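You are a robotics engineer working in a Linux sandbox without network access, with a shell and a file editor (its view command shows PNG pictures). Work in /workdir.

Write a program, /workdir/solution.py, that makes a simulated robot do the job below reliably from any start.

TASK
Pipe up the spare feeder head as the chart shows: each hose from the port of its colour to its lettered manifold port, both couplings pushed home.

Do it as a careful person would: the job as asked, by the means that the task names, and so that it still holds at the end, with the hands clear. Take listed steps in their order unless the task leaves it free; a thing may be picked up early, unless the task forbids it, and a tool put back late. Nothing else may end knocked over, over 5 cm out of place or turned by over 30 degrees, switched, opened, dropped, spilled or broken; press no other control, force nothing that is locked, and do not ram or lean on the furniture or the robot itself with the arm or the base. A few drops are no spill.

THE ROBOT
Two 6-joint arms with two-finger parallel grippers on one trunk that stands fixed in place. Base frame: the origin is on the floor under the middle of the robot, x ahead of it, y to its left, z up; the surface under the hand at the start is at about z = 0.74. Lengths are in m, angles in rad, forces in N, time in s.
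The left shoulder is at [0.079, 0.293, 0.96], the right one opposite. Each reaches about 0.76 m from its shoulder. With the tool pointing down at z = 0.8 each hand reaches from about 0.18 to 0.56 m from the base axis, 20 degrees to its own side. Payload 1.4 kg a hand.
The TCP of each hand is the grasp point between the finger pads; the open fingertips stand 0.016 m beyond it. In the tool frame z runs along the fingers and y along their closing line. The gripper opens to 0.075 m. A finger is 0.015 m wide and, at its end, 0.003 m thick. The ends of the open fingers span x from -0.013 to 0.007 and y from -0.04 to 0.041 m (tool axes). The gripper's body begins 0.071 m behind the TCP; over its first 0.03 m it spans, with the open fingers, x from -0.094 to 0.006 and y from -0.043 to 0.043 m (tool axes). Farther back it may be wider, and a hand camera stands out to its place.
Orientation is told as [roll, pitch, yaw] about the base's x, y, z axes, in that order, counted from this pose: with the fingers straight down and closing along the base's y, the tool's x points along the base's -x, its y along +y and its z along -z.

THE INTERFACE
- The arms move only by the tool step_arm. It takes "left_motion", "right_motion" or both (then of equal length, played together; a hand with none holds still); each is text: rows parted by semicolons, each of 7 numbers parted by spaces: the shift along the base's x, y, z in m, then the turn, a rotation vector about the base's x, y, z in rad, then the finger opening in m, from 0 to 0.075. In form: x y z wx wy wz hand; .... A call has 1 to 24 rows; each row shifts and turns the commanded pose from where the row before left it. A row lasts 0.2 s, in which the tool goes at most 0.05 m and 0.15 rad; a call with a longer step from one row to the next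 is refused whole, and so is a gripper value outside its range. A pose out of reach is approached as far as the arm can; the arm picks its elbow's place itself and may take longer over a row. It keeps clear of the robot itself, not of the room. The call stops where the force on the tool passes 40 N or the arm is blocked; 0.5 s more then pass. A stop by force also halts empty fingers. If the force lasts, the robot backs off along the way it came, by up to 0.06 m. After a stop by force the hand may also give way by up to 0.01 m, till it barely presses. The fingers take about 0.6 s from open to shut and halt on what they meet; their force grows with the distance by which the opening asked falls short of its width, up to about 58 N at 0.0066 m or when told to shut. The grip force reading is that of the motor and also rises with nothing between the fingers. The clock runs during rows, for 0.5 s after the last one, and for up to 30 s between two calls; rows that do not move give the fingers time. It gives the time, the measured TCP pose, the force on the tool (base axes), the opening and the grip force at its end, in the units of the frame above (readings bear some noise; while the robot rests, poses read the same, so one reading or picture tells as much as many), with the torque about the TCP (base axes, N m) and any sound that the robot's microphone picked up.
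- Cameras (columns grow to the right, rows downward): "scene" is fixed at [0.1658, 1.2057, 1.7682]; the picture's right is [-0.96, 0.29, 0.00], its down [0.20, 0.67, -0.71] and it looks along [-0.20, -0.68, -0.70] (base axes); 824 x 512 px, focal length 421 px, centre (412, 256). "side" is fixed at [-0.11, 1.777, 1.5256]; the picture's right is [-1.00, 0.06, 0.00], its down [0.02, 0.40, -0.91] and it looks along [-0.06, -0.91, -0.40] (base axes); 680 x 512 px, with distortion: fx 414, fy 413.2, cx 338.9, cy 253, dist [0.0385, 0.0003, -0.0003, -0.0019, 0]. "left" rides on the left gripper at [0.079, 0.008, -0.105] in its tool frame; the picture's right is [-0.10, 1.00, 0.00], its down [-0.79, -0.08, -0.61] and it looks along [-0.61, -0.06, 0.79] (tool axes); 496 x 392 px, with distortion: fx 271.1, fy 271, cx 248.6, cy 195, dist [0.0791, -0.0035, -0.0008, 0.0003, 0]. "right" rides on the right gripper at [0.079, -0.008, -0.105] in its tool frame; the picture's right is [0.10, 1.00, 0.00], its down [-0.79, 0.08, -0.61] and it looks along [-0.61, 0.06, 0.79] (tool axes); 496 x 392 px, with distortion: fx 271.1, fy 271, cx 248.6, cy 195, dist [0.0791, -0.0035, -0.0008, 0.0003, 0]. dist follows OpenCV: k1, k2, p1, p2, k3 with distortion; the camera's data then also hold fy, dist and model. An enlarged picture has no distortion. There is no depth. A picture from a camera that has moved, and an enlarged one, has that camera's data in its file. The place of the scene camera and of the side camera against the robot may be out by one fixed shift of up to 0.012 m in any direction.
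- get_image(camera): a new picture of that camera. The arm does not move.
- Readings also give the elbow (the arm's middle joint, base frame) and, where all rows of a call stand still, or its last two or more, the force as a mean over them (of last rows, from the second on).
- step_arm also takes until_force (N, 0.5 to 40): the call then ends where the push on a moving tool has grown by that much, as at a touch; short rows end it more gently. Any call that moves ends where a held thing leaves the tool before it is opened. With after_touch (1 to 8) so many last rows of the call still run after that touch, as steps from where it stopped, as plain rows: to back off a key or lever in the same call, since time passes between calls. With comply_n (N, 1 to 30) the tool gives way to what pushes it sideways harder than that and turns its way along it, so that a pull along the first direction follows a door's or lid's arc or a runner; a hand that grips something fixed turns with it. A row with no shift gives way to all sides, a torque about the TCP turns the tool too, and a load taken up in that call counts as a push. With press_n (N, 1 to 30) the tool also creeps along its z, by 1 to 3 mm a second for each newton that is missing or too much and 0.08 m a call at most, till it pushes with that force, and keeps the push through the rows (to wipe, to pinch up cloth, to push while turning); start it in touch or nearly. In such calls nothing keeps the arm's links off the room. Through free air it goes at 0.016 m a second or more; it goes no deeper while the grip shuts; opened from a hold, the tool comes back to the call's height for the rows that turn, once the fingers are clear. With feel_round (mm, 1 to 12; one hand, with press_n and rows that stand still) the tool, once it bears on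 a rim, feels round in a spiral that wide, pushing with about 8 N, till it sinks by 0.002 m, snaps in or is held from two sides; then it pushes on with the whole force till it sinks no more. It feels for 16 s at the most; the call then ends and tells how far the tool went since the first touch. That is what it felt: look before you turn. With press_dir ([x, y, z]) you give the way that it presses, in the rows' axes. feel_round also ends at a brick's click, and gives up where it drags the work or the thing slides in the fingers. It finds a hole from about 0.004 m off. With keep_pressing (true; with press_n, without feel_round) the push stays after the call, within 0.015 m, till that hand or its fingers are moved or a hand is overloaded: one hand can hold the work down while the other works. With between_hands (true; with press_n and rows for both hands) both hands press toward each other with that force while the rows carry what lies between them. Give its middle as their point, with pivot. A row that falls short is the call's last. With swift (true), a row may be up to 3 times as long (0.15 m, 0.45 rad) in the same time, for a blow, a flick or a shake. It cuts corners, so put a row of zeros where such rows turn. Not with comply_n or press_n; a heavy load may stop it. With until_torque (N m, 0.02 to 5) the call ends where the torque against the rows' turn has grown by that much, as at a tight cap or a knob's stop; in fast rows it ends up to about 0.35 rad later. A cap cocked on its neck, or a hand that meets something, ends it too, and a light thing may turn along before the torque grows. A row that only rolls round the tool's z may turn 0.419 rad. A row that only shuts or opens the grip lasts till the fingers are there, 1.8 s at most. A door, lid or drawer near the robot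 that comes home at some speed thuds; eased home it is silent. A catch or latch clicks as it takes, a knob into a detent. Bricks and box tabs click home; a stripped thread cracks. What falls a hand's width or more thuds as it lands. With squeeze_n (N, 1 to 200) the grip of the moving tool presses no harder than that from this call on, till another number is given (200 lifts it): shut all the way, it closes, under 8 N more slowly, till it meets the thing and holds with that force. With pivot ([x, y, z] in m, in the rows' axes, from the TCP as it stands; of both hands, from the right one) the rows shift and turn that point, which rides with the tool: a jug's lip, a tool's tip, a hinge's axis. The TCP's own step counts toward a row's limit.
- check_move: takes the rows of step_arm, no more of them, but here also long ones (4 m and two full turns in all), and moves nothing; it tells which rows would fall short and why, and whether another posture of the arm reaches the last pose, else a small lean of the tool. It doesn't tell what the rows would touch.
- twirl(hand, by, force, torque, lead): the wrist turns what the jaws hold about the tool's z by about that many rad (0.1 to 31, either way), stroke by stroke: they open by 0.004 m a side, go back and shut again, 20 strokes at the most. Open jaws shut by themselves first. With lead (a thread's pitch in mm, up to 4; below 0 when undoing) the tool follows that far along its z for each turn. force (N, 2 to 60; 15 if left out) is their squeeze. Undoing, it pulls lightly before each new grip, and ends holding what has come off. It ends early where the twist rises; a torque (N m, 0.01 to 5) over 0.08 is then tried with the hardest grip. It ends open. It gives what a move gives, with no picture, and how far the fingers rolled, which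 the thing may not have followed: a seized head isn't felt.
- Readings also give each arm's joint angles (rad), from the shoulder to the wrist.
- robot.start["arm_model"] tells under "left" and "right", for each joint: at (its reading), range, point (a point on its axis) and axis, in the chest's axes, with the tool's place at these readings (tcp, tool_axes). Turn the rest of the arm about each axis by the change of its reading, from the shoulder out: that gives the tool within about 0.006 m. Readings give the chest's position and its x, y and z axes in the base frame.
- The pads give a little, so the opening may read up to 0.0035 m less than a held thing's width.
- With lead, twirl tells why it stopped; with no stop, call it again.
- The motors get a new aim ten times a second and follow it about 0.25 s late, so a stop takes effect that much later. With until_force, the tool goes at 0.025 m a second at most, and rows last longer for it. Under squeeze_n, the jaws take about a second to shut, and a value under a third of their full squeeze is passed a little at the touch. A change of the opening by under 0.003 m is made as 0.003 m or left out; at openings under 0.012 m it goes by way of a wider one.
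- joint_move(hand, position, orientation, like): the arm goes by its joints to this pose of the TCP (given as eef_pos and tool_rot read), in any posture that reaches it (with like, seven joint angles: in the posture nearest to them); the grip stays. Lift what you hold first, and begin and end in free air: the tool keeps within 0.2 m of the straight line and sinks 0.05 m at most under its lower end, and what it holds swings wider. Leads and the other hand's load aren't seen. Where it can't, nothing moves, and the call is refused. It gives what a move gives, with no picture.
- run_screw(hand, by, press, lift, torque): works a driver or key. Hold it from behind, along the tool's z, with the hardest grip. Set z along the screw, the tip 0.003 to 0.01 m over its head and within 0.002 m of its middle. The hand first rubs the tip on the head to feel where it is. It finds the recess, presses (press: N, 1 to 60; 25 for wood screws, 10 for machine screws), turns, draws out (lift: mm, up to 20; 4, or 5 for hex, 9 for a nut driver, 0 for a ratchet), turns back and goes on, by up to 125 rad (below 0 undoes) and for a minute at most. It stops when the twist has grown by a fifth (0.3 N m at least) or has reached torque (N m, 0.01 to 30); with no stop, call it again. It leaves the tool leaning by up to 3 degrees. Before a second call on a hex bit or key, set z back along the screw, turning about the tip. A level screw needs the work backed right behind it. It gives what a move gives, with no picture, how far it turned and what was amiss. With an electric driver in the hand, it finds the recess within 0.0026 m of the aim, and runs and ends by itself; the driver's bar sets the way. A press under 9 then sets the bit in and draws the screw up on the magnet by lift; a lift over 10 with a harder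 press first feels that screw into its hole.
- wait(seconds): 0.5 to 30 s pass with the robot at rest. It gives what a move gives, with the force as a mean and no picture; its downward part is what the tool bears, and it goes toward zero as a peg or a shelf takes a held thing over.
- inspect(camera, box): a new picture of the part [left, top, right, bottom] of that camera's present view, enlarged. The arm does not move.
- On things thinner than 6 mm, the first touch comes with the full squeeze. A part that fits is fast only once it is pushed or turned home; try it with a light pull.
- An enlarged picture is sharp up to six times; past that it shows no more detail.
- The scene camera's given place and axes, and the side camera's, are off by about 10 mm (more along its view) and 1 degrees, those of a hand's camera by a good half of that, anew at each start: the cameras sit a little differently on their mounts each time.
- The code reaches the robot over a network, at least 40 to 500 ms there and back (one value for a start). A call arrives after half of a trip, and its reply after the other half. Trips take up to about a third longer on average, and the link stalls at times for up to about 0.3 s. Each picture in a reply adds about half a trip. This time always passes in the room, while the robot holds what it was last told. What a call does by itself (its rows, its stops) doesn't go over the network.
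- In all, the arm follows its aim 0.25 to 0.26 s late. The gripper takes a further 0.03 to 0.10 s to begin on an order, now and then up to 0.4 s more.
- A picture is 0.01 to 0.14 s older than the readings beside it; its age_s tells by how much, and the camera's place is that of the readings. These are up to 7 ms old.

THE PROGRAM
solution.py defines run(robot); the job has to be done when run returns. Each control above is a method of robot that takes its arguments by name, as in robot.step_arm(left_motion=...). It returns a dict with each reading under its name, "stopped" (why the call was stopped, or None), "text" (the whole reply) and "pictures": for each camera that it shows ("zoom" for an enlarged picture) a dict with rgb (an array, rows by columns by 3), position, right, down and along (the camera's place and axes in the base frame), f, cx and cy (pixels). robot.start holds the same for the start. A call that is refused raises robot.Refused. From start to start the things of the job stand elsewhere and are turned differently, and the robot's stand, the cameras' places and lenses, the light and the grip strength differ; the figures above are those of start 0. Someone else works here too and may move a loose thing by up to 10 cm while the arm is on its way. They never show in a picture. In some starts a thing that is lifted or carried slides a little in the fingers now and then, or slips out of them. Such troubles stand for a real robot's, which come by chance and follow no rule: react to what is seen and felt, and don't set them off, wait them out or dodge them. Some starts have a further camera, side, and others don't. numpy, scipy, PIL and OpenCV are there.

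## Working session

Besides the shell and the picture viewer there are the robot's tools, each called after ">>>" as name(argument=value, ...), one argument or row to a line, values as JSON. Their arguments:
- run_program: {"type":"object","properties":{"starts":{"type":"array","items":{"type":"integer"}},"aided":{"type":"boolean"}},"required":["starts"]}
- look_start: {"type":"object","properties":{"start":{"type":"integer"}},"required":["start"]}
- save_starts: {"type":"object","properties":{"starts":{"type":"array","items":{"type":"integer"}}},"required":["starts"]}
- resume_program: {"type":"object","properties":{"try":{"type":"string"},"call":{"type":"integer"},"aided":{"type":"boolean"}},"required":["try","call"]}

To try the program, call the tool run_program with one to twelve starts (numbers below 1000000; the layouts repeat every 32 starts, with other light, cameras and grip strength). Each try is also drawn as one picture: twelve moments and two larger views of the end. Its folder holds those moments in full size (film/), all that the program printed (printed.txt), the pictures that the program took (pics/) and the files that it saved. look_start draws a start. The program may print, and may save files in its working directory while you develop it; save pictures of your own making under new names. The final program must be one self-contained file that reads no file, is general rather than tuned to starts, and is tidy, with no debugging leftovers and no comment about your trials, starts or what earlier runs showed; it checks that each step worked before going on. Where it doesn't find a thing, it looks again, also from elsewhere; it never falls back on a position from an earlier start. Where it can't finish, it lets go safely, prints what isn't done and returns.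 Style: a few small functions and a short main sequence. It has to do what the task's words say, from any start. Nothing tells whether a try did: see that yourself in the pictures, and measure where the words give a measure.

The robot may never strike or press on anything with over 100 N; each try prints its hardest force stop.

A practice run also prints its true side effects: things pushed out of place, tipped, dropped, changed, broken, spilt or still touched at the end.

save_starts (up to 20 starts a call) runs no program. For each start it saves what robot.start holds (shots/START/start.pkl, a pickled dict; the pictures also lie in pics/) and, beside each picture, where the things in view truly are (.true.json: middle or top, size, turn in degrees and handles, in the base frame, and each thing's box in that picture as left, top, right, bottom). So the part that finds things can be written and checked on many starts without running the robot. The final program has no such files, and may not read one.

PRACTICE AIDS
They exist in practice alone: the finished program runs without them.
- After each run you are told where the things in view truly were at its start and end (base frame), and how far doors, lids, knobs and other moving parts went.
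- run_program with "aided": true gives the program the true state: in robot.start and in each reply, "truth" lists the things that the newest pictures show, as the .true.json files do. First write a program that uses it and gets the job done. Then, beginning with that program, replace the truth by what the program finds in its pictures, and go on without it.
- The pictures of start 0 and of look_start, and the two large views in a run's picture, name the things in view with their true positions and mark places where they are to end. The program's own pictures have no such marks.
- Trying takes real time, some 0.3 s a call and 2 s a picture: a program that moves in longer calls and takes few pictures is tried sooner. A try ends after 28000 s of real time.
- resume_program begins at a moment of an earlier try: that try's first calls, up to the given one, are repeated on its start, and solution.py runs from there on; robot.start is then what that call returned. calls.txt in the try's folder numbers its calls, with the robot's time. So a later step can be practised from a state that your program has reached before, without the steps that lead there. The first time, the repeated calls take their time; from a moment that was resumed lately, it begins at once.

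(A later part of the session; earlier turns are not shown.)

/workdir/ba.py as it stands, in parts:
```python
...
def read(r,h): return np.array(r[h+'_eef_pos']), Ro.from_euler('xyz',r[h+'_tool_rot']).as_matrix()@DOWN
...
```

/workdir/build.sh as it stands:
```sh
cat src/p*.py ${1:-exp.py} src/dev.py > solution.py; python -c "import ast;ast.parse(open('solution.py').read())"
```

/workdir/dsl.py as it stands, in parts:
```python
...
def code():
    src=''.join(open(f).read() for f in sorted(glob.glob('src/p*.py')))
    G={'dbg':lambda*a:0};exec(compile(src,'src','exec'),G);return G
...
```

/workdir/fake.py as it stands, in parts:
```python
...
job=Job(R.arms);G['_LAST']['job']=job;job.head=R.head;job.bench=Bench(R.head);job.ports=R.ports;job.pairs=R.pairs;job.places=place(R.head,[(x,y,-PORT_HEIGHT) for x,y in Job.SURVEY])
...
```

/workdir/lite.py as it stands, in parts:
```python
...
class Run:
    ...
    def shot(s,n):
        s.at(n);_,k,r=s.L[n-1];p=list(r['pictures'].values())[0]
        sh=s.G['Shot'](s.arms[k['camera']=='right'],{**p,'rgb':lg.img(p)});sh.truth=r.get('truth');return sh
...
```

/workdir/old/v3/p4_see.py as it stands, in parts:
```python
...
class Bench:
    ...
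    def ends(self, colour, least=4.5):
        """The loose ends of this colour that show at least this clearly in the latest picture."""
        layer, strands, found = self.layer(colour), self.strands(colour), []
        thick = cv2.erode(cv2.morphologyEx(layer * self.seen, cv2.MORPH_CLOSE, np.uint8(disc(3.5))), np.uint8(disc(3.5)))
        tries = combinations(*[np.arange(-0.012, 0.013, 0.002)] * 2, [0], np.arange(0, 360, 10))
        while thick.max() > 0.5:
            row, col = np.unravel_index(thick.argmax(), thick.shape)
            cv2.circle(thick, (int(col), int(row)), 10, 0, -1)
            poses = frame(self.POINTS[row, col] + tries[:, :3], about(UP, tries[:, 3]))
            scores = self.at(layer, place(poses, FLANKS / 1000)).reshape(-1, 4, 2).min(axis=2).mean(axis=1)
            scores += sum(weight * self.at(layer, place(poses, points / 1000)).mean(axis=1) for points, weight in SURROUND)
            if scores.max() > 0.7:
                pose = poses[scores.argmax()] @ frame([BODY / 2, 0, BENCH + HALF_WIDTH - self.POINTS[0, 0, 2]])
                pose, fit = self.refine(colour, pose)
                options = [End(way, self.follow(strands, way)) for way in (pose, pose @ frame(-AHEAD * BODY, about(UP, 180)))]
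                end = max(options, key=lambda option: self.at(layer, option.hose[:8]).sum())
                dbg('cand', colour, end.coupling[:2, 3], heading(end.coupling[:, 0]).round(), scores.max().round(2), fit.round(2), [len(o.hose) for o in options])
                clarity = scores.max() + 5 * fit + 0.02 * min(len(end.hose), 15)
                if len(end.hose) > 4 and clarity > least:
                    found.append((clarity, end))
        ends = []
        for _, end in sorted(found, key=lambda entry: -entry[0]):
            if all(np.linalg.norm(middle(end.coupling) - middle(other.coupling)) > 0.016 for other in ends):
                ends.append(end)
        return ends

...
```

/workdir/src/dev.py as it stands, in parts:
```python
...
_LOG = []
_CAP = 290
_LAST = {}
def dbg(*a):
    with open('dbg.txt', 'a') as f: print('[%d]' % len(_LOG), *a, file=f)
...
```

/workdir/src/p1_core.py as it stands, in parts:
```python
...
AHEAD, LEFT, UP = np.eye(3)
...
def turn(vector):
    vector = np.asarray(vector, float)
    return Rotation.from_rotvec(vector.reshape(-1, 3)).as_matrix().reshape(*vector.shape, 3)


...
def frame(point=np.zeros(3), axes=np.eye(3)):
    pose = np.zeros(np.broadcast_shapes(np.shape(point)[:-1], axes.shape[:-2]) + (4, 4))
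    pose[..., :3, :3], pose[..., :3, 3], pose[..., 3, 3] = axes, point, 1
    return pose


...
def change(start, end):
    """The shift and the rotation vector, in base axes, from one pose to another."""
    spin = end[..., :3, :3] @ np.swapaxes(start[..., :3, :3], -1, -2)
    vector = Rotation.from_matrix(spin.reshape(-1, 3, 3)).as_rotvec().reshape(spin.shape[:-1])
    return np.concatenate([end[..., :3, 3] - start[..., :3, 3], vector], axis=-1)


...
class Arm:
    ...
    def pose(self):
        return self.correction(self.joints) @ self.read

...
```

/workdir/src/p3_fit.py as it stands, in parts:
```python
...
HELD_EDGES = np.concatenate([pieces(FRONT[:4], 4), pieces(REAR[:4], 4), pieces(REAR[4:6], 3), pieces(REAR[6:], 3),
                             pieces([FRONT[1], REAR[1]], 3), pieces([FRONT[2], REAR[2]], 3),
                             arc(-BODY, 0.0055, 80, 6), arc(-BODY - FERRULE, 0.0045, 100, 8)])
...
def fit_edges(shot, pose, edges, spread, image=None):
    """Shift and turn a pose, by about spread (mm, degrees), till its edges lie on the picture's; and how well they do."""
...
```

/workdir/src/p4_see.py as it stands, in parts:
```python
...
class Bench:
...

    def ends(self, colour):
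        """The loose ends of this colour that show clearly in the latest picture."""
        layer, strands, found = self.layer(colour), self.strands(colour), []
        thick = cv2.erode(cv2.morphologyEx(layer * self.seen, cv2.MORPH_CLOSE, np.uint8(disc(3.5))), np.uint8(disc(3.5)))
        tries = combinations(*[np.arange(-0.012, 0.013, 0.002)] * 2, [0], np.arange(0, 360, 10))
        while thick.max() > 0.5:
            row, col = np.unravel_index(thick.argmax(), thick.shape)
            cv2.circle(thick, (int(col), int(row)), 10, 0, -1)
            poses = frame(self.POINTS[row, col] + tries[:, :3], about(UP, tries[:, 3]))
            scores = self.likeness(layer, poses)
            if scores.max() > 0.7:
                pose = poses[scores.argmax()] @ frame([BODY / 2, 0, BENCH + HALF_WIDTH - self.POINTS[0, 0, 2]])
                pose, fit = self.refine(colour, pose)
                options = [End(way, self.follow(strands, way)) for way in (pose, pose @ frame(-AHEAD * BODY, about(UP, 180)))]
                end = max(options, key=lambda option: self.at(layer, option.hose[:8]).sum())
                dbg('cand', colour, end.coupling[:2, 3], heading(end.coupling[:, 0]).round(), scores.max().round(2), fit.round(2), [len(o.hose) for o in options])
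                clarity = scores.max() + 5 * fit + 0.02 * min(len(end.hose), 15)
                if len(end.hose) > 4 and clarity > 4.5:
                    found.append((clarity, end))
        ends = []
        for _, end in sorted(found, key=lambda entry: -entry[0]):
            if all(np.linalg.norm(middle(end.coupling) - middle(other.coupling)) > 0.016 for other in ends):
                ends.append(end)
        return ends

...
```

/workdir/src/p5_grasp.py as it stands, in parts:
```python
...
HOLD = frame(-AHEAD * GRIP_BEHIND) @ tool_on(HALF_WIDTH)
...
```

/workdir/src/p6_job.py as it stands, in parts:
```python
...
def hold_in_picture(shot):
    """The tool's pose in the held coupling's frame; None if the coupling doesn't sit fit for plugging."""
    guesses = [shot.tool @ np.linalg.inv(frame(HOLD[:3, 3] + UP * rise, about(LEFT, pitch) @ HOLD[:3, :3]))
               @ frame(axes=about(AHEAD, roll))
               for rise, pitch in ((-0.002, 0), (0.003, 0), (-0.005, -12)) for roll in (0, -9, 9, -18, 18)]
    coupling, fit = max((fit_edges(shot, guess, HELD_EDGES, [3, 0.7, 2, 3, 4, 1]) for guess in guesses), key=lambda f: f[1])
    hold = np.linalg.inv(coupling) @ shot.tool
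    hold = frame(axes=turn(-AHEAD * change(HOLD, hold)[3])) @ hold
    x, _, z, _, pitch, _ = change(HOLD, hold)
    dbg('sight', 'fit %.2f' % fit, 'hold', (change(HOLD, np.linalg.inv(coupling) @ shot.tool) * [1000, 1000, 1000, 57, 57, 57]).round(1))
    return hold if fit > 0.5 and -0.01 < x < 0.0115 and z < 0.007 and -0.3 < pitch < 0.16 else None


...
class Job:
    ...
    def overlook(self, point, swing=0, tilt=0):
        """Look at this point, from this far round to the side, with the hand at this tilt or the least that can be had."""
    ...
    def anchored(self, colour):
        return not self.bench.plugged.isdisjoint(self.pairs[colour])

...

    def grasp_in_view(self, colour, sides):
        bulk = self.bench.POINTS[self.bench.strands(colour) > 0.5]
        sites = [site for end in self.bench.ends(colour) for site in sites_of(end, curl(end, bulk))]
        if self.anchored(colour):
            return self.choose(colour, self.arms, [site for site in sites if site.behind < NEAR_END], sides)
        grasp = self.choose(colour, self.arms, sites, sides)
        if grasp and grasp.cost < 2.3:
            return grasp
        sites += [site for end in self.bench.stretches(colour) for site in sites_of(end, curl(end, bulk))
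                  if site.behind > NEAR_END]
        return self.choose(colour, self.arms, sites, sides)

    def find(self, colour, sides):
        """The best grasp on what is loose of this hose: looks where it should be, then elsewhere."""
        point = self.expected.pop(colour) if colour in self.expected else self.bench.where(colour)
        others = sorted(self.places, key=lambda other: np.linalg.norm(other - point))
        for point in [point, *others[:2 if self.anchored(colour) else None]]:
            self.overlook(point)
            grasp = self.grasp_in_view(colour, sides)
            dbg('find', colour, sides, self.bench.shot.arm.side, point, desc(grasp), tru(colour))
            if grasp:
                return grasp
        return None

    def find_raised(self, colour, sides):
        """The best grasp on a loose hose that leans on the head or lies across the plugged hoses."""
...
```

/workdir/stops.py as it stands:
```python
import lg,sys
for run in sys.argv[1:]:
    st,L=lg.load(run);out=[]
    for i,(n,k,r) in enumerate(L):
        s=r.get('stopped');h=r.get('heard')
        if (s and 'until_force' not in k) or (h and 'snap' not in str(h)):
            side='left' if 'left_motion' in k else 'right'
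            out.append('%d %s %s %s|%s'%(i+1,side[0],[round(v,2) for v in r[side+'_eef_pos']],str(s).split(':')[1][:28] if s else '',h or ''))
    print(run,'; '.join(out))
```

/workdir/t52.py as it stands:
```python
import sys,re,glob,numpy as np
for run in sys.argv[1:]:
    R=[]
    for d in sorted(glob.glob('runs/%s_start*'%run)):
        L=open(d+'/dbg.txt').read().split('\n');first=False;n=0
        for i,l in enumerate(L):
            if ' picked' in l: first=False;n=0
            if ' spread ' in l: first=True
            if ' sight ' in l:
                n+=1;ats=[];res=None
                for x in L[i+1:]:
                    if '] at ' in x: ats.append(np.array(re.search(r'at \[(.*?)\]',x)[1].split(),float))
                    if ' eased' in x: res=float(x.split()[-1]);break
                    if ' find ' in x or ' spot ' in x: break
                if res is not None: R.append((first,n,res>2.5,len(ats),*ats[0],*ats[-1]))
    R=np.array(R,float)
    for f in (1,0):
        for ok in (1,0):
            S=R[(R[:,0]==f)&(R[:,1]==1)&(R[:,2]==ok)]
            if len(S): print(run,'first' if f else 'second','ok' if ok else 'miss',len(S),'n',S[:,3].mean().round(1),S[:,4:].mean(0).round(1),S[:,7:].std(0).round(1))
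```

View /workdir/v/a.png

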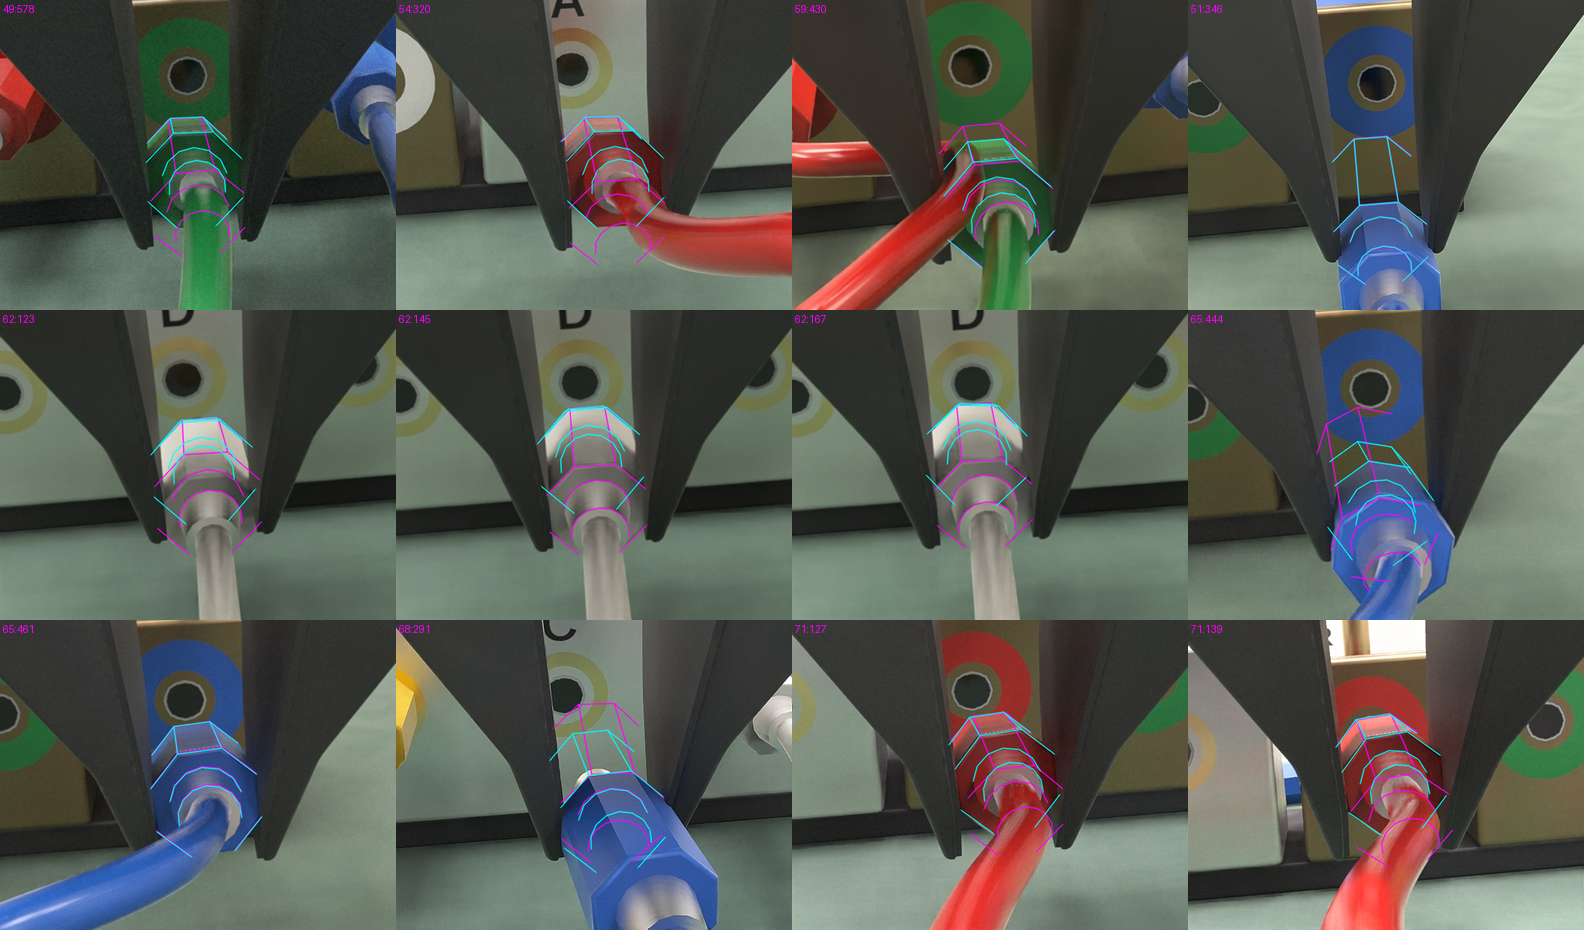

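```bash
cd /workdir && python - <<'E'
p='src/p6_job.py';s=open(p).read()
s=s.replace('''    coupling, fit = max((fit_edges(shot, guess, HELD_EDGES, [3, 0.7, 2, 3, 4, 1]) for guess in guesses), key=lambda f: f[1])
    hold = np.linalg.inv(coupling) @ shot.tool
    hold = frame(axes=turn(-AHEAD * change(HOLD, hold)[3])) @ hold
    x, _, z, _, pitch, _ = change(HOLD, hold)
    dbg('sight', 'fit %.2f' % fit, 'hold', (change(HOLD, np.linalg.inv(coupling) @ shot.tool) * [1000, 1000, 1000, 57, 57, 57]).round(1))
    return hold if fit > 0.5 and -0.01 < x < 0.0115 and z < 0.007 and -0.3 < pitch < 0.16 else None
''','''    couplings, fits = zip(*(fit_edges(shot, guess, HELD_EDGES, [3, 0.7, 2, 3, 4, 1]) for guess in guesses))
    holds = np.linalg.inv(couplings) @ shot.tool
    best = np.argmax(fits - 0.2 * abs(change(HOLD, holds)[:, 4]))
    hold = frame(axes=turn(-AHEAD * change(HOLD, holds[best])[3])) @ holds[best]
    x, _, z, _, pitch, _ = change(HOLD, hold)
    dbg('sight', 'fit %.2f' % fits[best], 'hold', (change(HOLD, holds[best]) * [1000, 1000, 1000, 57, 57, 57]).round(1))
    return hold if fits[best] > 0.5 and -0.01 < x < 0.0115 and z < 0.007 and -0.3 < pitch < 0.16 else None
'''.replace('holds','options'))
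s=s.replace('''    def grasp_in_view(self, colour, sides):
''','''    def grasp_in_view(self, colour, sides, clarity):
''').replace('self.bench.ends(colour) for','self.bench.ends(colour, clarity) for')
s=s.replace('''        """The best grasp on what is loose of this hose: looks where it should be, then elsewhere."""''','''        """The best grasp on what is loose of this hose: looks where it should be, then elsewhere and less strictly."""''')
s=s.replace('''        for point in [point, *others[:2 if self.anchored(colour) else None]]:
            self.overlook(point)
            grasp = self.grasp_in_view(colour, sides)
''','''        for looks, point in enumerate([point, *others[:2 if self.anchored(colour) else None]]):
            self.overlook(point)
            grasp = self.grasp_in_view(colour, sides, max(4.5 - 0.15 * looks, 4.2))
''')
open(p,'w').write(s)
p='src/p4_see.py';s=open(p).read()
s=s.replace('''    def ends(self, colour):
        """The loose ends of this colour that show clearly in the latest picture."""''','''    def ends(self, colour, least):
        """The loose ends of this colour that show with at least this clarity in the latest picture."""''').replace('clarity > 4.5','clarity > least')
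open(p,'w').write(s)
E
sed -i 's/_CAP = 290/_CAP = 1400/' src/dev.py; sh build.sh; tail -12 fake.py; python fake.py 2>&1 | tail; python - <<'E'
import lite,dsl,numpy as np
G=dsl.code();G['dbg']=lambda *a:print(*a)
for run,calls in (('036_start62',[123,145,167]),('036_start71',[127])):
    R=lite.Run(run,G)
    for n in calls: print(G['hold_in_picture'](R.shot(n)) is not None)
E
```

```text
job=Job(R.arms);G['_LAST']['job']=job;job.head=R.head;job.bench=Bench(R.head);job.ports=R.ports;job.pairs=R.pairs;job.places=place(R.head,[(x,y,-PORT_HEIGHT) for x,y in Job.SURVEY])
for p in job.places: job.overlook(p)
arm=R.arms[0]
job.first_end('red');print('first',F.n,F.rows)
job.bench.plugged={2};job.second_end('red',2,7);print('second',F.n,F.rows)
job.bench.plugged={2};job.start_over('red',2,7);print('over',F.n,F.rows)
G['hold_in_picture']=lambda s:frame(AHEAD*0.008)@HOLD
arm.travel(before(job.ports[3],0.06));grip(arm,200);print(insert(arm,job.ports[3]),F.n,F.rows)
job.bench.plugged={2,7};job.secure();print('secure',F.n,F.rows)
job.connect=lambda c:job.bench.plugged.update(job.pairs[c]) if rng.random()<0.7 else print('fail',c)
job.pipe_up();print(job.undone(),F.n)
for a in R.arms: withdraw(a)
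first 20 160
second 27 219
over 38 364
True 90 515
secure 186 1503
fail white
fail blue
fail white
fail white
['white'] 186
sight fit 0.59 hold [-4.8 -0.2  4.5 -0.4  0.1  0.6]
True
sight fit 0.60 hold [ 0.6 -0.1 -1.  -0.6  0.4  0.9]
True
sight fit 0.60 hold [-1.9 -0.1 -0.1 -1.7  0.4  0.7]
True
sight fit 0.70 hold [  2.4  -0.6  -7.8   4.  -13.4  -0.3]
True
```

```bash
cd /workdir && sed -n '1,/^arm=R.arms/p' fake.py > fake2.py && cat >> fake2.py <<'E'
import time
for c in ('red','white','green','blue','yellow'):
    t=time.time();g=job.find_raised(c,[1,-1]);print(c,g and (g.cost,g.site.pose[:3,3]),time.time()-t)
E
python fake2.py; mkdir -p old/v7; cp src/* old/v7/
```

```text
red (np.float64(1.1400000000000001), array([0.4475, 0.044 , 0.808 ])) 1.9995856285095215
white (np.float64(2.5715718412399293), array([0.456 , 0.1435, 0.848 ])) 1.4069797992706299
green None 1.159665822982788
blue None 1.2852096557617188
yellow None 1.1573607921600342
```

>>> run_program(
  starts=[72,73,74,75,76,77,78,79,80,81,82,95],
)

```text
start 72: the program ran to its end; ended at 1446 s after 634 calls; force stops 0; side effects: none; picture: runs/043_start72/film.png
truly, at the start (base frame, m): green hose middle [0.542, 0.553, 0.744]; green coupling middle [0.669, 0.565, 0.748], turned -98.0 degrees; green coupling middle [0.66, 0.506, 0.748], turned -98.0 degrees; red hose middle [0.55, 0.438, 0.744]; red coupling middle [0.676, 0.46, 0.748], turned -94.0 degrees; red coupling middle [0.671, 0.4, 0.748], turned -94.0 degrees; blue hose middle [0.636, 0.181, 0.744]; blue coupling middle [0.644, 0.054, 0.748], turned 170.0 degrees; blue coupling middle [0.585, 0.064, 0.748], turned 170.0 degrees; yellow hose middle [0.537, -0.086, 0.749]; yellow coupling middle [0.637, -0.005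, 0.748], turned -99.0 degrees; yellow coupling middle [0.628, -0.064, 0.748], turned -99.0 degrees; white hose middle [0.543, -0.241, 0.744]; white coupling middle [0.669, -0.216, 0.748], turned -93.0 degrees; white coupling middle [0.666, -0.276, 0.748], turned -93.0 degrees; jogger pad middle [0.323, 0.685, 0.751], turned 0.0 degrees
truly, at the end (base frame, m): green hose middle [0.345, 0.036, 0.763]; green coupling middle [0.467, 0.082, 0.78], turned -90.0 degrees; green coupling middle [0.467, -0.012, 0.78], turned -90.0 degrees; red hose middle [0.357, 0.148, 0.759]; red coupling middle [0.467, 0.262, 0.78], turned -89.0 degrees; red coupling middle [0.467, 0.033, 0.78], turned -91.0 degrees; blue hose middle [0.356, 0.057, 0.763]; blue coupling middle [0.467, 0.172, 0.78], turned -90.0 degrees; blue coupling middle [0.467, -0.058, 0.78], turned -90.0 degrees; yellow hose middle [0.36, 0.252, 0.767]; yellow coupling middle [0.467, 0.357, 0.78], turned -89.0 degrees; yellow coupling middle [0.467, 0.218, 0.78], turned -91.0 degrees; white hose middle [0.365, 0.22, 0.773]; white coupling middle [0.467, 0.128, 0.78], turned -90.0 degrees; white coupling middle [0.467, 0.312, 0.78], turned -88.0 degrees; jogger pad middle [0.323, 0.685, 0.751], turned 0.0 degrees
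All five hoses are piped up.

start 73: the program ran to its end; ended at 1085 s after 480 calls; force stops 0; side effects: none; picture: runs/043_start73/film.png
truly, at the start (base frame, m): green hose middle [0.457, 0.593, 0.744]; green coupling middle [0.586, 0.569, 0.748], turned -126.0 degrees; green coupling middle [0.551, 0.521, 0.748], turned -126.0 degrees; red hose middle [0.536, 0.423, 0.744]; red coupling middle [0.653, 0.469, 0.748], turned -79.0 degrees; red coupling middle [0.664, 0.411, 0.748], turned -79.0 degrees; blue hose middle [0.6, 0.155, 0.744]; blue coupling middle [0.655, 0.041, 0.748], turned -166.0 degrees; blue coupling middle [0.597, 0.026, 0.748], turned -166.0 degrees; yellow hose middle [0.366, -0.124, 0.744]; yellow coupling middle [0.492, -0.105, 0.748], turned -95.0 degrees; yellow coupling middle [0.487, -0.165, 0.748], turned -95.0 degrees; white hose middle [0.52, -0.2, 0.744]; white coupling middle [0.652, -0.186, 0.748], turned -113.0 degrees; white coupling middle [0.628, -0.241, 0.748], turned -113.0 degrees; end cone middle [0.483, -0.605, 0.751], turned -90.0 degrees
truly, at the end (base frame, m): green hose middle [0.347, 0.016, 0.763]; green coupling middle [0.467, 0.082, 0.78], turned -90.0 degrees; green coupling middle [0.467, -0.012, 0.78], turned -90.0 degrees; red hose middle [0.357, 0.151, 0.761]; red coupling middle [0.467, 0.262, 0.78], turned -89.0 degrees; red coupling middle [0.467, 0.033, 0.78], turned -90.0 degrees; blue hose middle [0.356, 0.058, 0.762]; blue coupling middle [0.467, 0.172, 0.78], turned -89.0 degrees; blue coupling middle [0.467, -0.057, 0.78], turned -90.0 degrees; yellow hose middle [0.347, 0.288, 0.762]; yellow coupling middle [0.467, 0.357, 0.78], turned -90.0 degrees;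 yellow coupling middle [0.467, 0.218, 0.78], turned -90.0 degrees; white hose middle [0.353, 0.204, 0.762]; white coupling middle [0.467, 0.312, 0.78], turned -89.0 degrees; white coupling middle [0.467, 0.128, 0.78], turned -90.0 degrees; jogger pad middle [0.323, 0.685, 0.751], turned 0.0 degrees
All five hoses are piped up.

start 74: the program ran to its end; ended at 1100 s after 520 calls; force stops 0; side effects: none; picture: runs/043_start74/film.png
truly, at the start (base frame, m): green hose middle [0.335, 0.44, 0.744]; green coupling middle [0.42, 0.536, 0.748], turned -55.0 degrees; green coupling middle [0.454, 0.487, 0.748], turned -55.0 degrees; red hose middle [0.508, 0.393, 0.744]; red coupling middle [0.625, 0.444, 0.748], turned -80.0 degrees; red coupling middle [0.635, 0.385, 0.748], turned -80.0 degrees; blue hose middle [0.641, 0.166, 0.744]; blue coupling middle [0.646, 0.038, 0.748], turned 169.0 degrees; blue coupling middle [0.588, 0.05, 0.748], turned 169.0 degrees; yellow hose middle [0.314, -0.2, 0.744]; yellow coupling middle [0.425, -0.136, 0.748], turned -73.0 degrees; yellow coupling middle [0.442, -0.193, 0.749], turned -73.0 degrees; white hose middle [0.482, -0.212, 0.744]; white coupling middle [0.6, -0.26, 0.748], turned -126.0 degrees; white coupling middle [0.565, -0.308, 0.748], turned -125.0 degrees; end cone middle [0.483, -0.655, 0.751], turned -90.0 degrees
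truly, at the end (base frame, m): green hose middle [0.345, -0.015, 0.764]; green coupling middle [0.467, 0.033, 0.78], turned -90.0 degrees; green coupling middle [0.467, -0.062, 0.78], turned -90.0 degrees; red hose middle [0.36, 0.081, 0.76]; red coupling middle [0.467, 0.212, 0.78], turned -89.0 degrees; red coupling middle [0.467, -0.018, 0.78], turned -90.0 degrees; blue hose middle [0.362, 0.027, 0.765]; blue coupling middle [0.467, 0.122, 0.78], turned -90.0 degrees; blue coupling middle [0.467, -0.107, 0.78], turned -92.0 degrees; yellow hose middle [0.347, 0.237, 0.763]; yellow coupling middle [0.467, 0.307, 0.78], turned -90.0 degrees; yellow coupling middle [0.467, 0.168, 0.78], turned -90.0 degrees; white hose middle [0.351, 0.17, 0.761]; white coupling middle [0.467, 0.262, 0.78], turned -90.0 degrees; white coupling middle [0.467, 0.078, 0.78], turned -90.0 degrees; jogger pad middle [0.323, 0.635, 0.751], turned 0.0 degrees
All five hoses are piped up.

start 75: the program ran to its end; ended at 1315 s after 519 calls; force stops 0; side effects: none; picture: runs/043_start75/film.png
truly, at the start (base frame, m): green hose middle [0.55, 0.665, 0.745]; green coupling middle [0.675, 0.631, 0.748], turned -125.0 degrees; green coupling middle [0.641, 0.582, 0.748], turned -125.0 degrees; red hose middle [0.414, 0.61, 0.744]; red coupling middle [0.537, 0.576, 0.748], turned -119.0 degrees; red coupling middle [0.508, 0.524, 0.748], turned -119.0 degrees; blue hose middle [0.668, 0.298, 0.744]; blue coupling middle [0.65, 0.169, 0.748], turned 152.0 degrees; blue coupling middle [0.597, 0.197, 0.748], turned 152.0 degrees; yellow hose middle [0.542, -0.027, 0.747]; yellow coupling middle [0.669, -0.013, 0.748], turned -100.0 degrees; yellow coupling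 middle [0.659, -0.072, 0.748], turned -100.0 degrees; white hose middle [0.336, -0.093, 0.744]; white coupling middle [0.461, -0.117, 0.748], turned -114.0 degrees; white coupling middle [0.436, -0.171, 0.748], turned -114.0 degrees; end cone middle [0.483, -0.505, 0.751], turned -90.0 degrees
truly, at the end (base frame, m): green hose middle [0.346, 0.125, 0.764]; green coupling middle [0.467, 0.182, 0.78], turned -90.0 degrees; green coupling middle [0.467, 0.088, 0.78], turned -90.0 degrees; red hose middle [0.356, 0.248, 0.761]; red coupling middle [0.467, 0.362, 0.78], turned -89.0 degrees; red coupling middle [0.467, 0.133, 0.78], turned -90.0 degrees; blue hose middle [0.357, 0.161, 0.765]; blue coupling middle [0.467, 0.043, 0.78], turned 90.0 degrees; blue coupling middle [0.467, 0.272, 0.78], turned 91.0 degrees; yellow hose middle [0.346, 0.383, 0.765]; yellow coupling middle [0.467, 0.457, 0.78], turned -89.0 degrees; yellow coupling middle [0.467, 0.317, 0.78], turned -90.0 degrees; white hose middle [0.351, 0.319, 0.762]; white coupling middle [0.467, 0.412, 0.78], turned -89.0 degrees; white coupling middle [0.467, 0.227, 0.78], turned -90.0 degrees; end cone middle [0.483, -0.505, 0.751], turned -90.0 degrees
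All five hoses are piped up.

start 76: the program ran to its end; ended at 1044 s after 496 calls; force stops 0; side effects: none; picture: runs/043_start76/film.png
truly, at the start (base frame, m): green hose middle [0.321, 0.613, 0.744]; green coupling middle [0.442, 0.568, 0.748], turned -127.0 degrees; green coupling middle [0.406, 0.52, 0.748], turned -127.0 degrees; red hose middle [0.558, 0.447, 0.744]; red coupling middle [0.68, 0.483, 0.748], turned -88.0 degrees; red coupling middle [0.683, 0.423, 0.748], turned -88.0 degrees; blue hose middle [0.603, 0.157, 0.744]; blue coupling middle [0.643, 0.035, 0.748], turned -176.0 degrees; blue coupling middle [0.583, 0.031, 0.748], turned -176.0 degrees; yellow hose middle [0.507, -0.123, 0.744]; yellow coupling middle [0.622, -0.063, 0.748], turned -80.0 degrees; yellow coupling middle [0.632, -0.122, 0.748], turned -80.0 degrees; white hose middle [0.517, -0.269, 0.744]; white coupling middle [0.629, -0.208, 0.748], turned -75.0 degrees; white coupling middle [0.644, -0.266, 0.748], turned -75.0 degrees; end cone middle [0.483, -0.605, 0.751], turned -90.0 degrees
truly, at the end (base frame, m): green hose middle [0.345, 0.032, 0.763]; green coupling middle [0.467, 0.083, 0.78], turned -90.0 degrees; green coupling middle [0.467, -0.013, 0.78], turned -90.0 degrees; red hose middle [0.357, 0.148, 0.76]; red coupling middle [0.467, 0.262, 0.78], turned -89.0 degrees; red coupling middle [0.467, 0.033, 0.78], turned -90.0 degrees; blue hose middle [0.356, 0.057, 0.763]; blue coupling middle [0.467, 0.172, 0.78], turned -90.0 degrees; blue coupling middle [0.467, -0.057, 0.78], turned -90.0 degrees; yellow hose middle [0.347, 0.28, 0.763]; yellow coupling middle [0.467, 0.357, 0.78], turned -90.0 degrees; yellow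 coupling middle [0.467, 0.218, 0.78], turned -90.0 degrees; white hose middle [0.351, 0.22, 0.761]; white coupling middle [0.467, 0.312, 0.78], turned -90.0 degrees; white coupling middle [0.467, 0.128, 0.78], turned -90.0 degrees; jogger pad middle [0.323, 0.685, 0.751], turned 0.0 degrees
All five hoses are piped up.

start 77: the program ran to its end; ended at 1522 s after 693 calls; force stops 0; side effects: none; picture: runs/043_start77/film.png
truly, at the start (base frame, m): green hose middle [0.518, 0.552, 0.744]; green coupling middle [0.645, 0.55, 0.748], turned -105.0 degrees; green coupling middle [0.63, 0.492, 0.748], turned -105.0 degrees; red hose middle [0.307, 0.285, 0.744]; red coupling middle [0.418, 0.347, 0.748], turned -75.0 degrees; red coupling middle [0.434, 0.29, 0.748], turned -75.0 degrees; blue hose middle [0.622, 0.194, 0.744]; blue coupling middle [0.653, 0.071, 0.748], turned -180.0 degrees; blue coupling middle [0.593, 0.07, 0.748], turned -180.0 degrees; yellow hose middle [0.505, -0.141, 0.747]; yellow coupling middle [0.612, -0.065, 0.748], turned -77.0 degrees; yellow coupling middle [0.625, -0.124, 0.748], turned -77.0 degrees; white hose middle [0.453, -0.16, 0.744]; white coupling middle [0.58, -0.17, 0.749], turned -108.0 degrees; white coupling middle [0.561, -0.227, 0.748], turned -108.0 degrees; end cone middle [0.483, -0.605, 0.751], turned -90.0 degrees
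truly, at the end (base frame, m): green hose middle [0.345, 0.039, 0.762]; green coupling middle [0.467, 0.083, 0.78], turned -90.0 degrees; green coupling middle [0.467, -0.012, 0.78], turned -90.0 degrees; red hose middle [0.356, 0.149, 0.761]; red coupling middle [0.467, 0.262, 0.78], turned -89.0 degrees; red coupling middle [0.467, 0.033, 0.78], turned -90.0 degrees; blue hose middle [0.356, 0.057, 0.765]; blue coupling middle [0.467, 0.172, 0.78], turned -90.0 degrees; blue coupling middle [0.467, -0.057, 0.78], turned -90.0 degrees; yellow hose middle [0.349, 0.302, 0.767]; yellow coupling middle [0.467, 0.218, 0.78], turned 90.0 degrees; yellow coupling middle [0.467, 0.357, 0.78], turned 90.0 degrees; white hose middle [0.35, 0.22, 0.762]; white coupling middle [0.467, 0.312, 0.78], turned -89.0 degrees; white coupling middle [0.467, 0.128, 0.78], turned -90.0 degrees; jogger pad middle [0.323, 0.685, 0.751], turned 0.0 degrees
All five hoses are piped up.

start 78: the program ran to its end; ended at 1064 s after 462 calls; force stops 0; side effects: none; picture: runs/043_start78/film.png
truly, at the start (base frame, m): green hose middle [0.402, 0.536, 0.744]; green coupling middle [0.525, 0.569, 0.748], turned -89.0 degrees; green coupling middle [0.526, 0.509, 0.748], turned -89.0 degrees; red hose middle [0.295, 0.355, 0.744]; red coupling middle [0.423, 0.363, 0.748], turned -100.0 degrees; red coupling middle [0.412, 0.304, 0.748], turned -100.0 degrees; blue hose middle [0.625, 0.292, 0.744]; blue coupling middle [0.651, 0.168, 0.748], turned 178.0 degrees; blue coupling middle [0.591, 0.169, 0.748], turned 178.0 degrees; yellow hose middle [0.34, -0.167, 0.744]; yellow coupling middle [0.442, -0.09, 0.748], turned -67.0 degrees; yellow coupling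 middle [0.465, -0.145, 0.748], turned -67.0 degrees; white hose middle [0.569, -0.218, 0.744]; white coupling middle [0.673, -0.144, 0.748], turned -68.0 degrees; white coupling middle [0.695, -0.199, 0.748], turned -68.0 degrees; end cone middle [0.483, -0.605, 0.751], turned -90.0 degrees
truly, at the end (base frame, m): green hose middle [0.345, 0.036, 0.763]; green coupling middle [0.467, 0.082, 0.78], turned -90.0 degrees; green coupling middle [0.467, -0.012, 0.78], turned -90.0 degrees; red hose middle [0.357, 0.148, 0.76]; red coupling middle [0.467, 0.262, 0.78], turned -89.0 degrees; red coupling middle [0.467, 0.033, 0.78], turned -90.0 degrees; blue hose middle [0.356, 0.057, 0.763]; blue coupling middle [0.467, 0.172, 0.78], turned -89.0 degrees; blue coupling middle [0.467, -0.057, 0.78], turned -90.0 degrees; yellow hose middle [0.347, 0.287, 0.762]; yellow coupling middle [0.467, 0.357, 0.78], turned -90.0 degrees; yellow coupling middle [0.467, 0.217, 0.78], turned -90.0 degrees; white hose middle [0.351, 0.22, 0.761]; white coupling middle [0.467, 0.312, 0.78], turned -89.0 degrees; white coupling middle [0.467, 0.128, 0.78], turned -90.0 degrees; jogger pad middle [0.323, 0.685, 0.751], turned 0.0 degrees
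All five hoses are piped up.

start 79: the program ran to its end; ended at 1909 s after 777 calls; force stops 0; side effects: none; picture: runs/043_start79/film.png
truly, at the start (base frame, m): green hose middle [0.546, 0.533, 0.744]; green coupling middle [0.666, 0.575, 0.748], turned -84.0 degrees; green coupling middle [0.672, 0.515, 0.748], turned -84.0 degrees; red hose middle [0.54, 0.386, 0.747]; red coupling middle [0.62, 0.357, 0.748], turned -81.0 degrees; red coupling middle [0.63, 0.297, 0.748], turned -81.0 degrees; blue hose middle [0.605, 0.183, 0.744]; blue coupling middle [0.642, 0.061, 0.748], turned -177.0 degrees; blue coupling middle [0.582, 0.057, 0.748], turned -177.0 degrees; yellow hose middle [0.512, -0.07, 0.781]; yellow coupling middle [0.615, -0.016, 0.749], turned -87.0 degrees; yellow coupling middle [0.625, -0.078, 0.751], turned -83.0 degrees; white hose middle [0.429, -0.205, 0.744]; white coupling middle [0.544, -0.15, 0.748], turned -78.0 degrees; end cone middle [0.483, -0.605, 0.751], turned -90.0 degrees; thumb nut middle [0.388, 0.646, 0.748], turned -90.0 degrees
truly, at the end (base frame, m): green hose middle [0.345, 0.036, 0.762]; green coupling middle [0.467, 0.083, 0.78], turned -90.0 degrees; green coupling middle [0.467, -0.013, 0.78], turned -90.0 degrees; red hose middle [0.378, 0.126, 0.761]; red coupling middle [0.467, 0.033, 0.78], turned 90.0 degrees; red coupling middle [0.467, 0.262, 0.78], turned 90.0 degrees; blue hose middle [0.356, 0.057, 0.762]; blue coupling middle [0.467, 0.172, 0.78], turned -90.0 degrees; blue coupling middle [0.467, -0.057, 0.78], turned -90.0 degrees; yellow hose middle [0.351, 0.269, 0.762]; yellow coupling middle [0.467, 0.357, 0.78], turned 92.0 degrees; white hose middle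 [0.351, 0.221, 0.76]; white coupling middle [0.467, 0.312, 0.78], turned -90.0 degrees; jogger pad middle [0.323, 0.685, 0.751], turned 0.0 degrees; thumb nut middle [0.388, 0.646, 0.748], turned -90.0 degrees; thumb nut middle [0.388, 0.709, 0.748], turned -90.0 degrees
All five hoses are piped up.

start 80: the program ran to its end; ended at 1177 s after 514 calls; force stops 0; side effects: none; picture: runs/043_start80/film.png
truly, at the start (base frame, m): green hose middle [0.361, 0.475, 0.744]; green coupling middle [0.459, 0.556, 0.748], turned -64.0 degrees; green coupling middle [0.486, 0.502, 0.748], turned -64.0 degrees; red hose middle [0.542, 0.399, 0.744]; red coupling middle [0.67, 0.396, 0.748], turned -105.0 degrees; red coupling middle [0.654, 0.338, 0.748], turned -105.0 degrees; blue hose middle [0.596, 0.177, 0.744]; blue coupling middle [0.645, 0.061, 0.748], turned -168.0 degrees; blue coupling middle [0.587, 0.048, 0.748], turned -168.0 degrees; yellow hose middle [0.321, -0.211, 0.744]; yellow coupling middle [0.441, -0.167, 0.748], turned -84.0 degrees; yellow coupling middle [0.447, -0.226, 0.749], turned -83.0 degrees; white hose middle [0.494, -0.231, 0.744]; white coupling middle [0.62, -0.209, 0.748], turned -93.0 degrees; white coupling middle [0.616, -0.269, 0.748], turned -93.0 degrees; end cone middle [0.483, -0.655, 0.751], turned -90.0 degrees
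truly, at the end (base frame, m): green hose middle [0.345, -0.014, 0.762]; green coupling middle [0.467, 0.033, 0.78], turned -90.0 degrees; green coupling middle [0.467, -0.062, 0.78], turned -90.0 degrees; red hose middle [0.357, 0.098, 0.759]; red coupling middle [0.467, 0.212, 0.78], turned -89.0 degrees; red coupling middle [0.467, -0.017, 0.78], turned -90.0 degrees; blue hose middle [0.356, 0.009, 0.763]; blue coupling middle [0.467, 0.122, 0.78], turned -89.0 degrees; blue coupling middle [0.467, -0.107, 0.78], turned -90.0 degrees; yellow hose middle [0.346, 0.237, 0.764]; yellow coupling middle [0.467, 0.307, 0.78], turned -89.0 degrees; yellow coupling middle [0.467, 0.168, 0.78], turned -90.0 degrees; white hose middle [0.369, 0.171, 0.765]; white coupling middle [0.467, 0.078, 0.78], turned -90.0 degrees; white coupling middle [0.467, 0.262, 0.78], turned -88.0 degrees; jogger pad middle [0.323, 0.635, 0.751], turned 0.0 degrees
All five hoses are piped up.

start 81: the program ran to its end; ended at 1076 s after 500 calls; force stops 0; side effects: none; picture: runs/043_start81/film.png
truly, at the start (base frame, m): green hose middle [0.552, 0.428, 0.744]; green coupling middle [0.668, 0.48, 0.748], turned -80.0 degrees; green coupling middle [0.679, 0.421, 0.748], turned -80.0 degrees; red hose middle [0.552, 0.4, 0.749]; red coupling middle [0.669, 0.367, 0.748], turned -110.0 degrees; red coupling middle [0.65, 0.315, 0.748], turned -109.0 degrees; blue hose middle [0.636, 0.265, 0.745]; blue coupling middle [0.663, 0.166, 0.748], turned 168.0 degrees; blue coupling middle [0.604, 0.178, 0.748], turned 169.0 degrees; yellow hose middle [0.391, -0.102, 0.745]; yellow coupling middle [0.526, -0.093, 0.748], turned -101.0 degrees; yellow coupling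 middle [0.493, -0.182, 0.749], turned -110.0 degrees; white hose middle [0.509, -0.169, 0.744]; white coupling middle [0.637, -0.173, 0.748], turned -104.0 degrees; white coupling middle [0.62, -0.23, 0.748], turned -105.0 degrees; end cone middle [0.483, -0.605, 0.751], turned -90.0 degrees
truly, at the end (base frame, m): green hose middle [0.345, 0.036, 0.764]; green coupling middle [0.467, 0.083, 0.78], turned -90.0 degrees; green coupling middle [0.467, -0.012, 0.78], turned -90.0 degrees; red hose middle [0.358, 0.157, 0.762]; red coupling middle [0.467, 0.262, 0.78], turned -89.0 degrees; red coupling middle [0.467, 0.033, 0.78], turned -90.0 degrees; blue hose middle [0.374, 0.068, 0.767]; blue coupling middle [0.467, 0.172, 0.78], turned -89.0 degrees; blue coupling middle [0.467, -0.057, 0.78], turned -91.0 degrees; yellow hose middle [0.346, 0.287, 0.763]; yellow coupling middle [0.467, 0.358, 0.78], turned -90.0 degrees; yellow coupling middle [0.467, 0.218, 0.78], turned -90.0 degrees; white hose middle [0.35, 0.22, 0.762]; white coupling middle [0.467, 0.313, 0.78], turned -90.0 degrees; white coupling middle [0.467, 0.128, 0.78], turned -90.0 degrees; jogger pad middle [0.323, 0.685, 0.751], turned 0.0 degrees
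All five hoses are piped up.

start 82: the program ran to its end; ended at 1107 s after 488 calls; force stops 0; side effects: none; picture: runs/043_start82/film.png
truly, at the start (base frame, m): green hose middle [0.32, 0.558, 0.744]; green coupling middle [0.446, 0.576, 0.748], turned -95.0 degrees; green coupling middle [0.44, 0.516, 0.748], turned -95.0 degrees; red hose middle [0.488, 0.375, 0.76]; red coupling middle [0.602, 0.421, 0.749], turned -82.0 degrees; red coupling middle [0.61, 0.363, 0.749], turned -80.0 degrees; blue hose middle [0.594, 0.197, 0.744]; blue coupling middle [0.663, 0.105, 0.748], turned -140.0 degrees; blue coupling middle [0.617, 0.067, 0.748], turned -140.0 degrees; yellow hose middle [0.498, -0.122, 0.744]; yellow coupling middle [0.629, -0.12, 0.748], turned -108.0 degrees; yellow coupling middle [0.61, -0.177, 0.748], turned -108.0 degrees; white hose middle [0.444, -0.269, 0.744]; white coupling middle [0.563, -0.223, 0.748], turned -82.0 degrees; white coupling middle [0.571, -0.282, 0.748], turned -82.0 degrees; jogger pad middle [0.323, 0.685, 0.751], turned 0.0 degrees
truly, at the end (base frame, m): green hose middle [0.344, 0.037, 0.765]; green coupling middle [0.467, 0.082, 0.78], turned -90.0 degrees; green coupling middle [0.467, -0.013, 0.78], turned -90.0 degrees; red hose middle [0.357, 0.143, 0.762]; red coupling middle [0.467, 0.262, 0.78], turned -89.0 degrees; red coupling middle [0.467, 0.033, 0.78], turned -90.0 degrees; blue hose middle [0.358, 0.068, 0.763]; blue coupling middle [0.467, 0.172, 0.78], turned -89.0 degrees; blue coupling middle [0.467, -0.057, 0.78], turned -90.0 degrees; yellow hose middle [0.347, 0.281, 0.763]; yellow coupling middle [0.467, 0.357, 0.78], turned -90.0 degrees; yellow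 coupling middle [0.467, 0.217, 0.78], turned -90.0 degrees; white hose middle [0.351, 0.22, 0.761]; white coupling middle [0.467, 0.312, 0.78], turned -89.0 degrees; white coupling middle [0.467, 0.128, 0.78], turned -90.0 degrees; jogger pad middle [0.323, 0.685, 0.751], turned 0.0 degrees
All five hoses are piped up.

start 95: the program ran to its end; ended at 2477 s after 1099 calls; force stops 0; side effects: none; picture: runs/043_start95/film.png
truly, at the start (base frame, m): green hose middle [0.55, 0.588, 0.744]; green coupling middle [0.678, 0.609, 0.748], turned -99.0 degrees; green coupling middle [0.668, 0.55, 0.748], turned -99.0 degrees; red hose middle [0.529, 0.322, 0.813]; red coupling middle [0.596, 0.38, 0.749], turned -73.0 degrees; red coupling middle [0.614, 0.323, 0.748], turned -73.0 degrees; blue hose middle [0.645, 0.24, 0.744]; blue coupling middle [0.66, 0.111, 0.748], turned 174.0 degrees; blue coupling middle [0.601, 0.122, 0.748], turned 174.0 degrees; yellow hose middle [0.541, -0.102, 0.749]; yellow coupling middle [0.612, 0.008, 0.748], turned -53.0 degrees; yellow coupling middle [0.648, -0.04, 0.748], turned -53.0 degrees; white hose middle [0.555, -0.184, 0.744]; white coupling middle [0.679, -0.213, 0.748], turned -117.0 degrees; white coupling middle [0.652, -0.267, 0.748], turned -117.0 degrees; jogger pad middle [0.323, 0.685, 0.751], turned 0.0 degrees
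truly, at the end (base frame, m): green hose middle [0.346, 0.025, 0.762]; green coupling middle [0.467, 0.082, 0.78], turned -90.0 degrees; green coupling middle [0.467, -0.012, 0.78], turned -90.0 degrees; red hose middle [0.374, 0.134, 0.806]; red coupling middle [0.467, 0.262, 0.78], turned -98.0 degrees; red coupling middle [0.467, 0.033, 0.78], turned -90.0 degrees; blue hose middle [0.356, 0.057, 0.761]; blue coupling middle [0.467, 0.172, 0.78], turned -90.0 degrees; blue coupling middle [0.467, -0.057, 0.78], turned -90.0 degrees; yellow hose middle [0.347, 0.278, 0.766]; yellow coupling middle [0.467, 0.357, 0.78], turned -89.0 degrees; yellow coupling middle [0.467, 0.218, 0.78], turned -90.0 degrees; white hose middle [0.351, 0.22, 0.76]; white coupling middle [0.467, 0.312, 0.78], turned -90.0 degrees; white coupling middle [0.467, 0.128, 0.78], turned -90.0 degrees; jogger pad middle [0.323, 0.685, 0.751], turned 0.0 degrees
All five hoses are piped up.
```

```bash
cd /workdir; python sm.py 043; python t52.py 043; python stops.py 043_start95 043_start79 043_start77 043_start72 | cut -c1-200 | head -40
```

```text
043_start72 
  R@53  l90v P.* P.*
  W@126  r25v l25v P.* l25.*
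  Y@214  r162v l54v l25v ? l72v P.* P.*
  B@336  l72v P.* ? ? P~ ? ? l54~ ? ? ?g Uv
  R@425  ?
  B@428  P.* P.*
  G@487  l72v P.* P.*g
  S@569 0123456789  end@634 2105 cpu 75
043_start73 
  R@51  P.* P.*
  W@114  r25v P.* P.*
  Y@190  l72v P.* P.*
  B@265  l54v P.* P.*
  G@337  l25v P.* P.*g
  S@415 0123456789  end@480 1554 cpu 43
043_start74 
  R@51  l90v P.* P.*
  W@123  r25v P/.* P.*
  Y@196  r90v l72v P.* P.*
  B@285  l90v P.* P.*
  G@359  P.* l54v ? P.*g
  S@440 0123456789  end@520 1662 cpu 52
043_start75 
  R@51  P.* P.*
  W@111  l25v ? ? ? l25v P.* P.*
  Y@208  r72v P.* P.*
  B@284  l72v l25v P.* ? P.*
  G@374  l108v P.* P.*g
  S@455 0123456789  end@519 1820 cpu 59
043_start76 
  R@51  l54v P.* P.*
  W@125  r25v P.* P.*
  Y@200  r198v ? l108v P.* P.*
  B@293  l72v P.* P.*
  G@369  P.* P.*g
  S@432 0123456789  end@496 1508 cpu 48
043_start77 
  R@53  P.* P.*
  W@111  r25v l25v P/.* ? ? ?g Uv P/.* P~ P~ ? ? ?g Uv
  R@250  l100x
  W@259  P.* P.*
  Y@318  r108v l90v l90v l25/x l108v P.* P.*
  B@452  l54v P.* P.*
  G@525  l25v P.* ? ? P~ l72v P.*g
  S@628 0123456789  end@693 2240 cpu 84
043_start78 
  R@53  P.* P.*
  W@112  r54v P/.* P.*
  Y@189  P.* P.*
  B@249  Px l72v P.* P.*
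  G@333  P.* P.*g
  S@397 0123456789  end@462 1437 cpu 39
043_start79 
  R@51  l144v P.* ? ? ?g Uv P.* ? ? ?g Uv r90v l144v l90v P.* l54v l54v ? P.*
  W@294  r90v P.* P..*
  Y@378  r126v r72v l72v l25v ? r108v l90v l72v P/.* P.*
  B@555  Pv P.* P/.*
  G@630  l90v P.* P.*g
  S@712 0123456789  end@777 2678 cpu 96
043_start80 
  R@51  P.* P.*
  W@111  r25v l25v P.* l25v P/.*
  Y@214  r54v P.* P.*
  B@287  l72v P.* ? P.*
  G@364  l25v P.* P.*g
  S@448 0123456789  end@514 1672 cpu 49
043_start81 
  R@51  P.* ? ? P.*
  W@115  r25v P.* P.*
  Y@190  r90v P.* P.*
  B@267  l54v P.* P/.*
  G@343  l90v l54v P.* P.*g
  S@436 0123456789  end@500 1582 cpu 50
043_start82 
  R@51  l90v P.* P.*
  W@126  r25v P.* P.*
  Y@204  r54v P/.* P.*
  B@278  l72v P.* ? ? P/.*
  G@358  P.* P.*g
  S@422 0123456789  end@488 1565 cpu 46
043_start95 
  R@51  ? ? ? ? ? ? ? ?
  R@75  l100v
  R@88  P/.* ? ? ?g Uv P.* ? ? ?g Uv P.v P.* ? ? ?g Uv l90v l54v P.* l72v P.v P.....v l72vg Uv P.* l54v
  W@488  r72v P.* P.*
  Y@562  r54v P.* Pv P.*
  B@650  l90~ l72v l54v P.* P.*
  G@744  l72v P.* l72v ? ? ?g Uv P.* ? ? ?g Uv P.* P.*
  R@929  ? ? ?g Uv P/.v P.* l72~ P/.*g
  S@1035 0123456789  end@1099 3639 cpu 133
043 first ok 72 n 1.1 [-4.1  0.1  1.  -4.2  0.   0.9] [0.8 0.6 0.5]
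043 second ok 59 n 1.0 [-4.2  0.   0.9 -4.2 -0.   1. ] [0.7 0.6 0.6]
043 second miss 2 n 1.0 [-4.8  0.3  0.8 -4.8  0.3  0.8] [0.7 0.5 0.4]
043_start95 127 l [0.4, 0.26, 0.78] |pop; 175 l [0.4, 0.04, 0.78] |pop; 244 l [0.4, 0.26, 0.78] |pop; 434 l [0.4, 0.04, 0.78] |pop; 812 l [0.4, 0.09, 0.78] |pop; 862 l [0.4, 0.09, 0.78] |pop; 937 l [0
043_start79 106 l [0.4, 0.26, 0.79] |pop; 153 l [0.4, 0.26, 0.79] |pop; 709 l [0.45, 0.36, 0.79]  the arm was blocked; the co|; 723 l [0.45, 0.26, 0.79]  the arm was blocked; the co|
043_start77 181 l [0.4, 0.13, 0.79] |pop; 236 l [0.4, 0.13, 0.79] |pop; 384 l [0.36, -0.07, 0.77] |thud; 625 l [0.45, 0.36, 0.79]  the arm was blocked; the co|; 632 l [0.45, 0.31, 0.79]  the arm was b
043_start72 409 l [0.4, 0.18, 0.78] |pop; 580 l [0.45, 0.26, 0.78]  the arm was blocked; the co|; 587 l [0.45, 0.22, 0.78]  the arm was blocked; the co|
```

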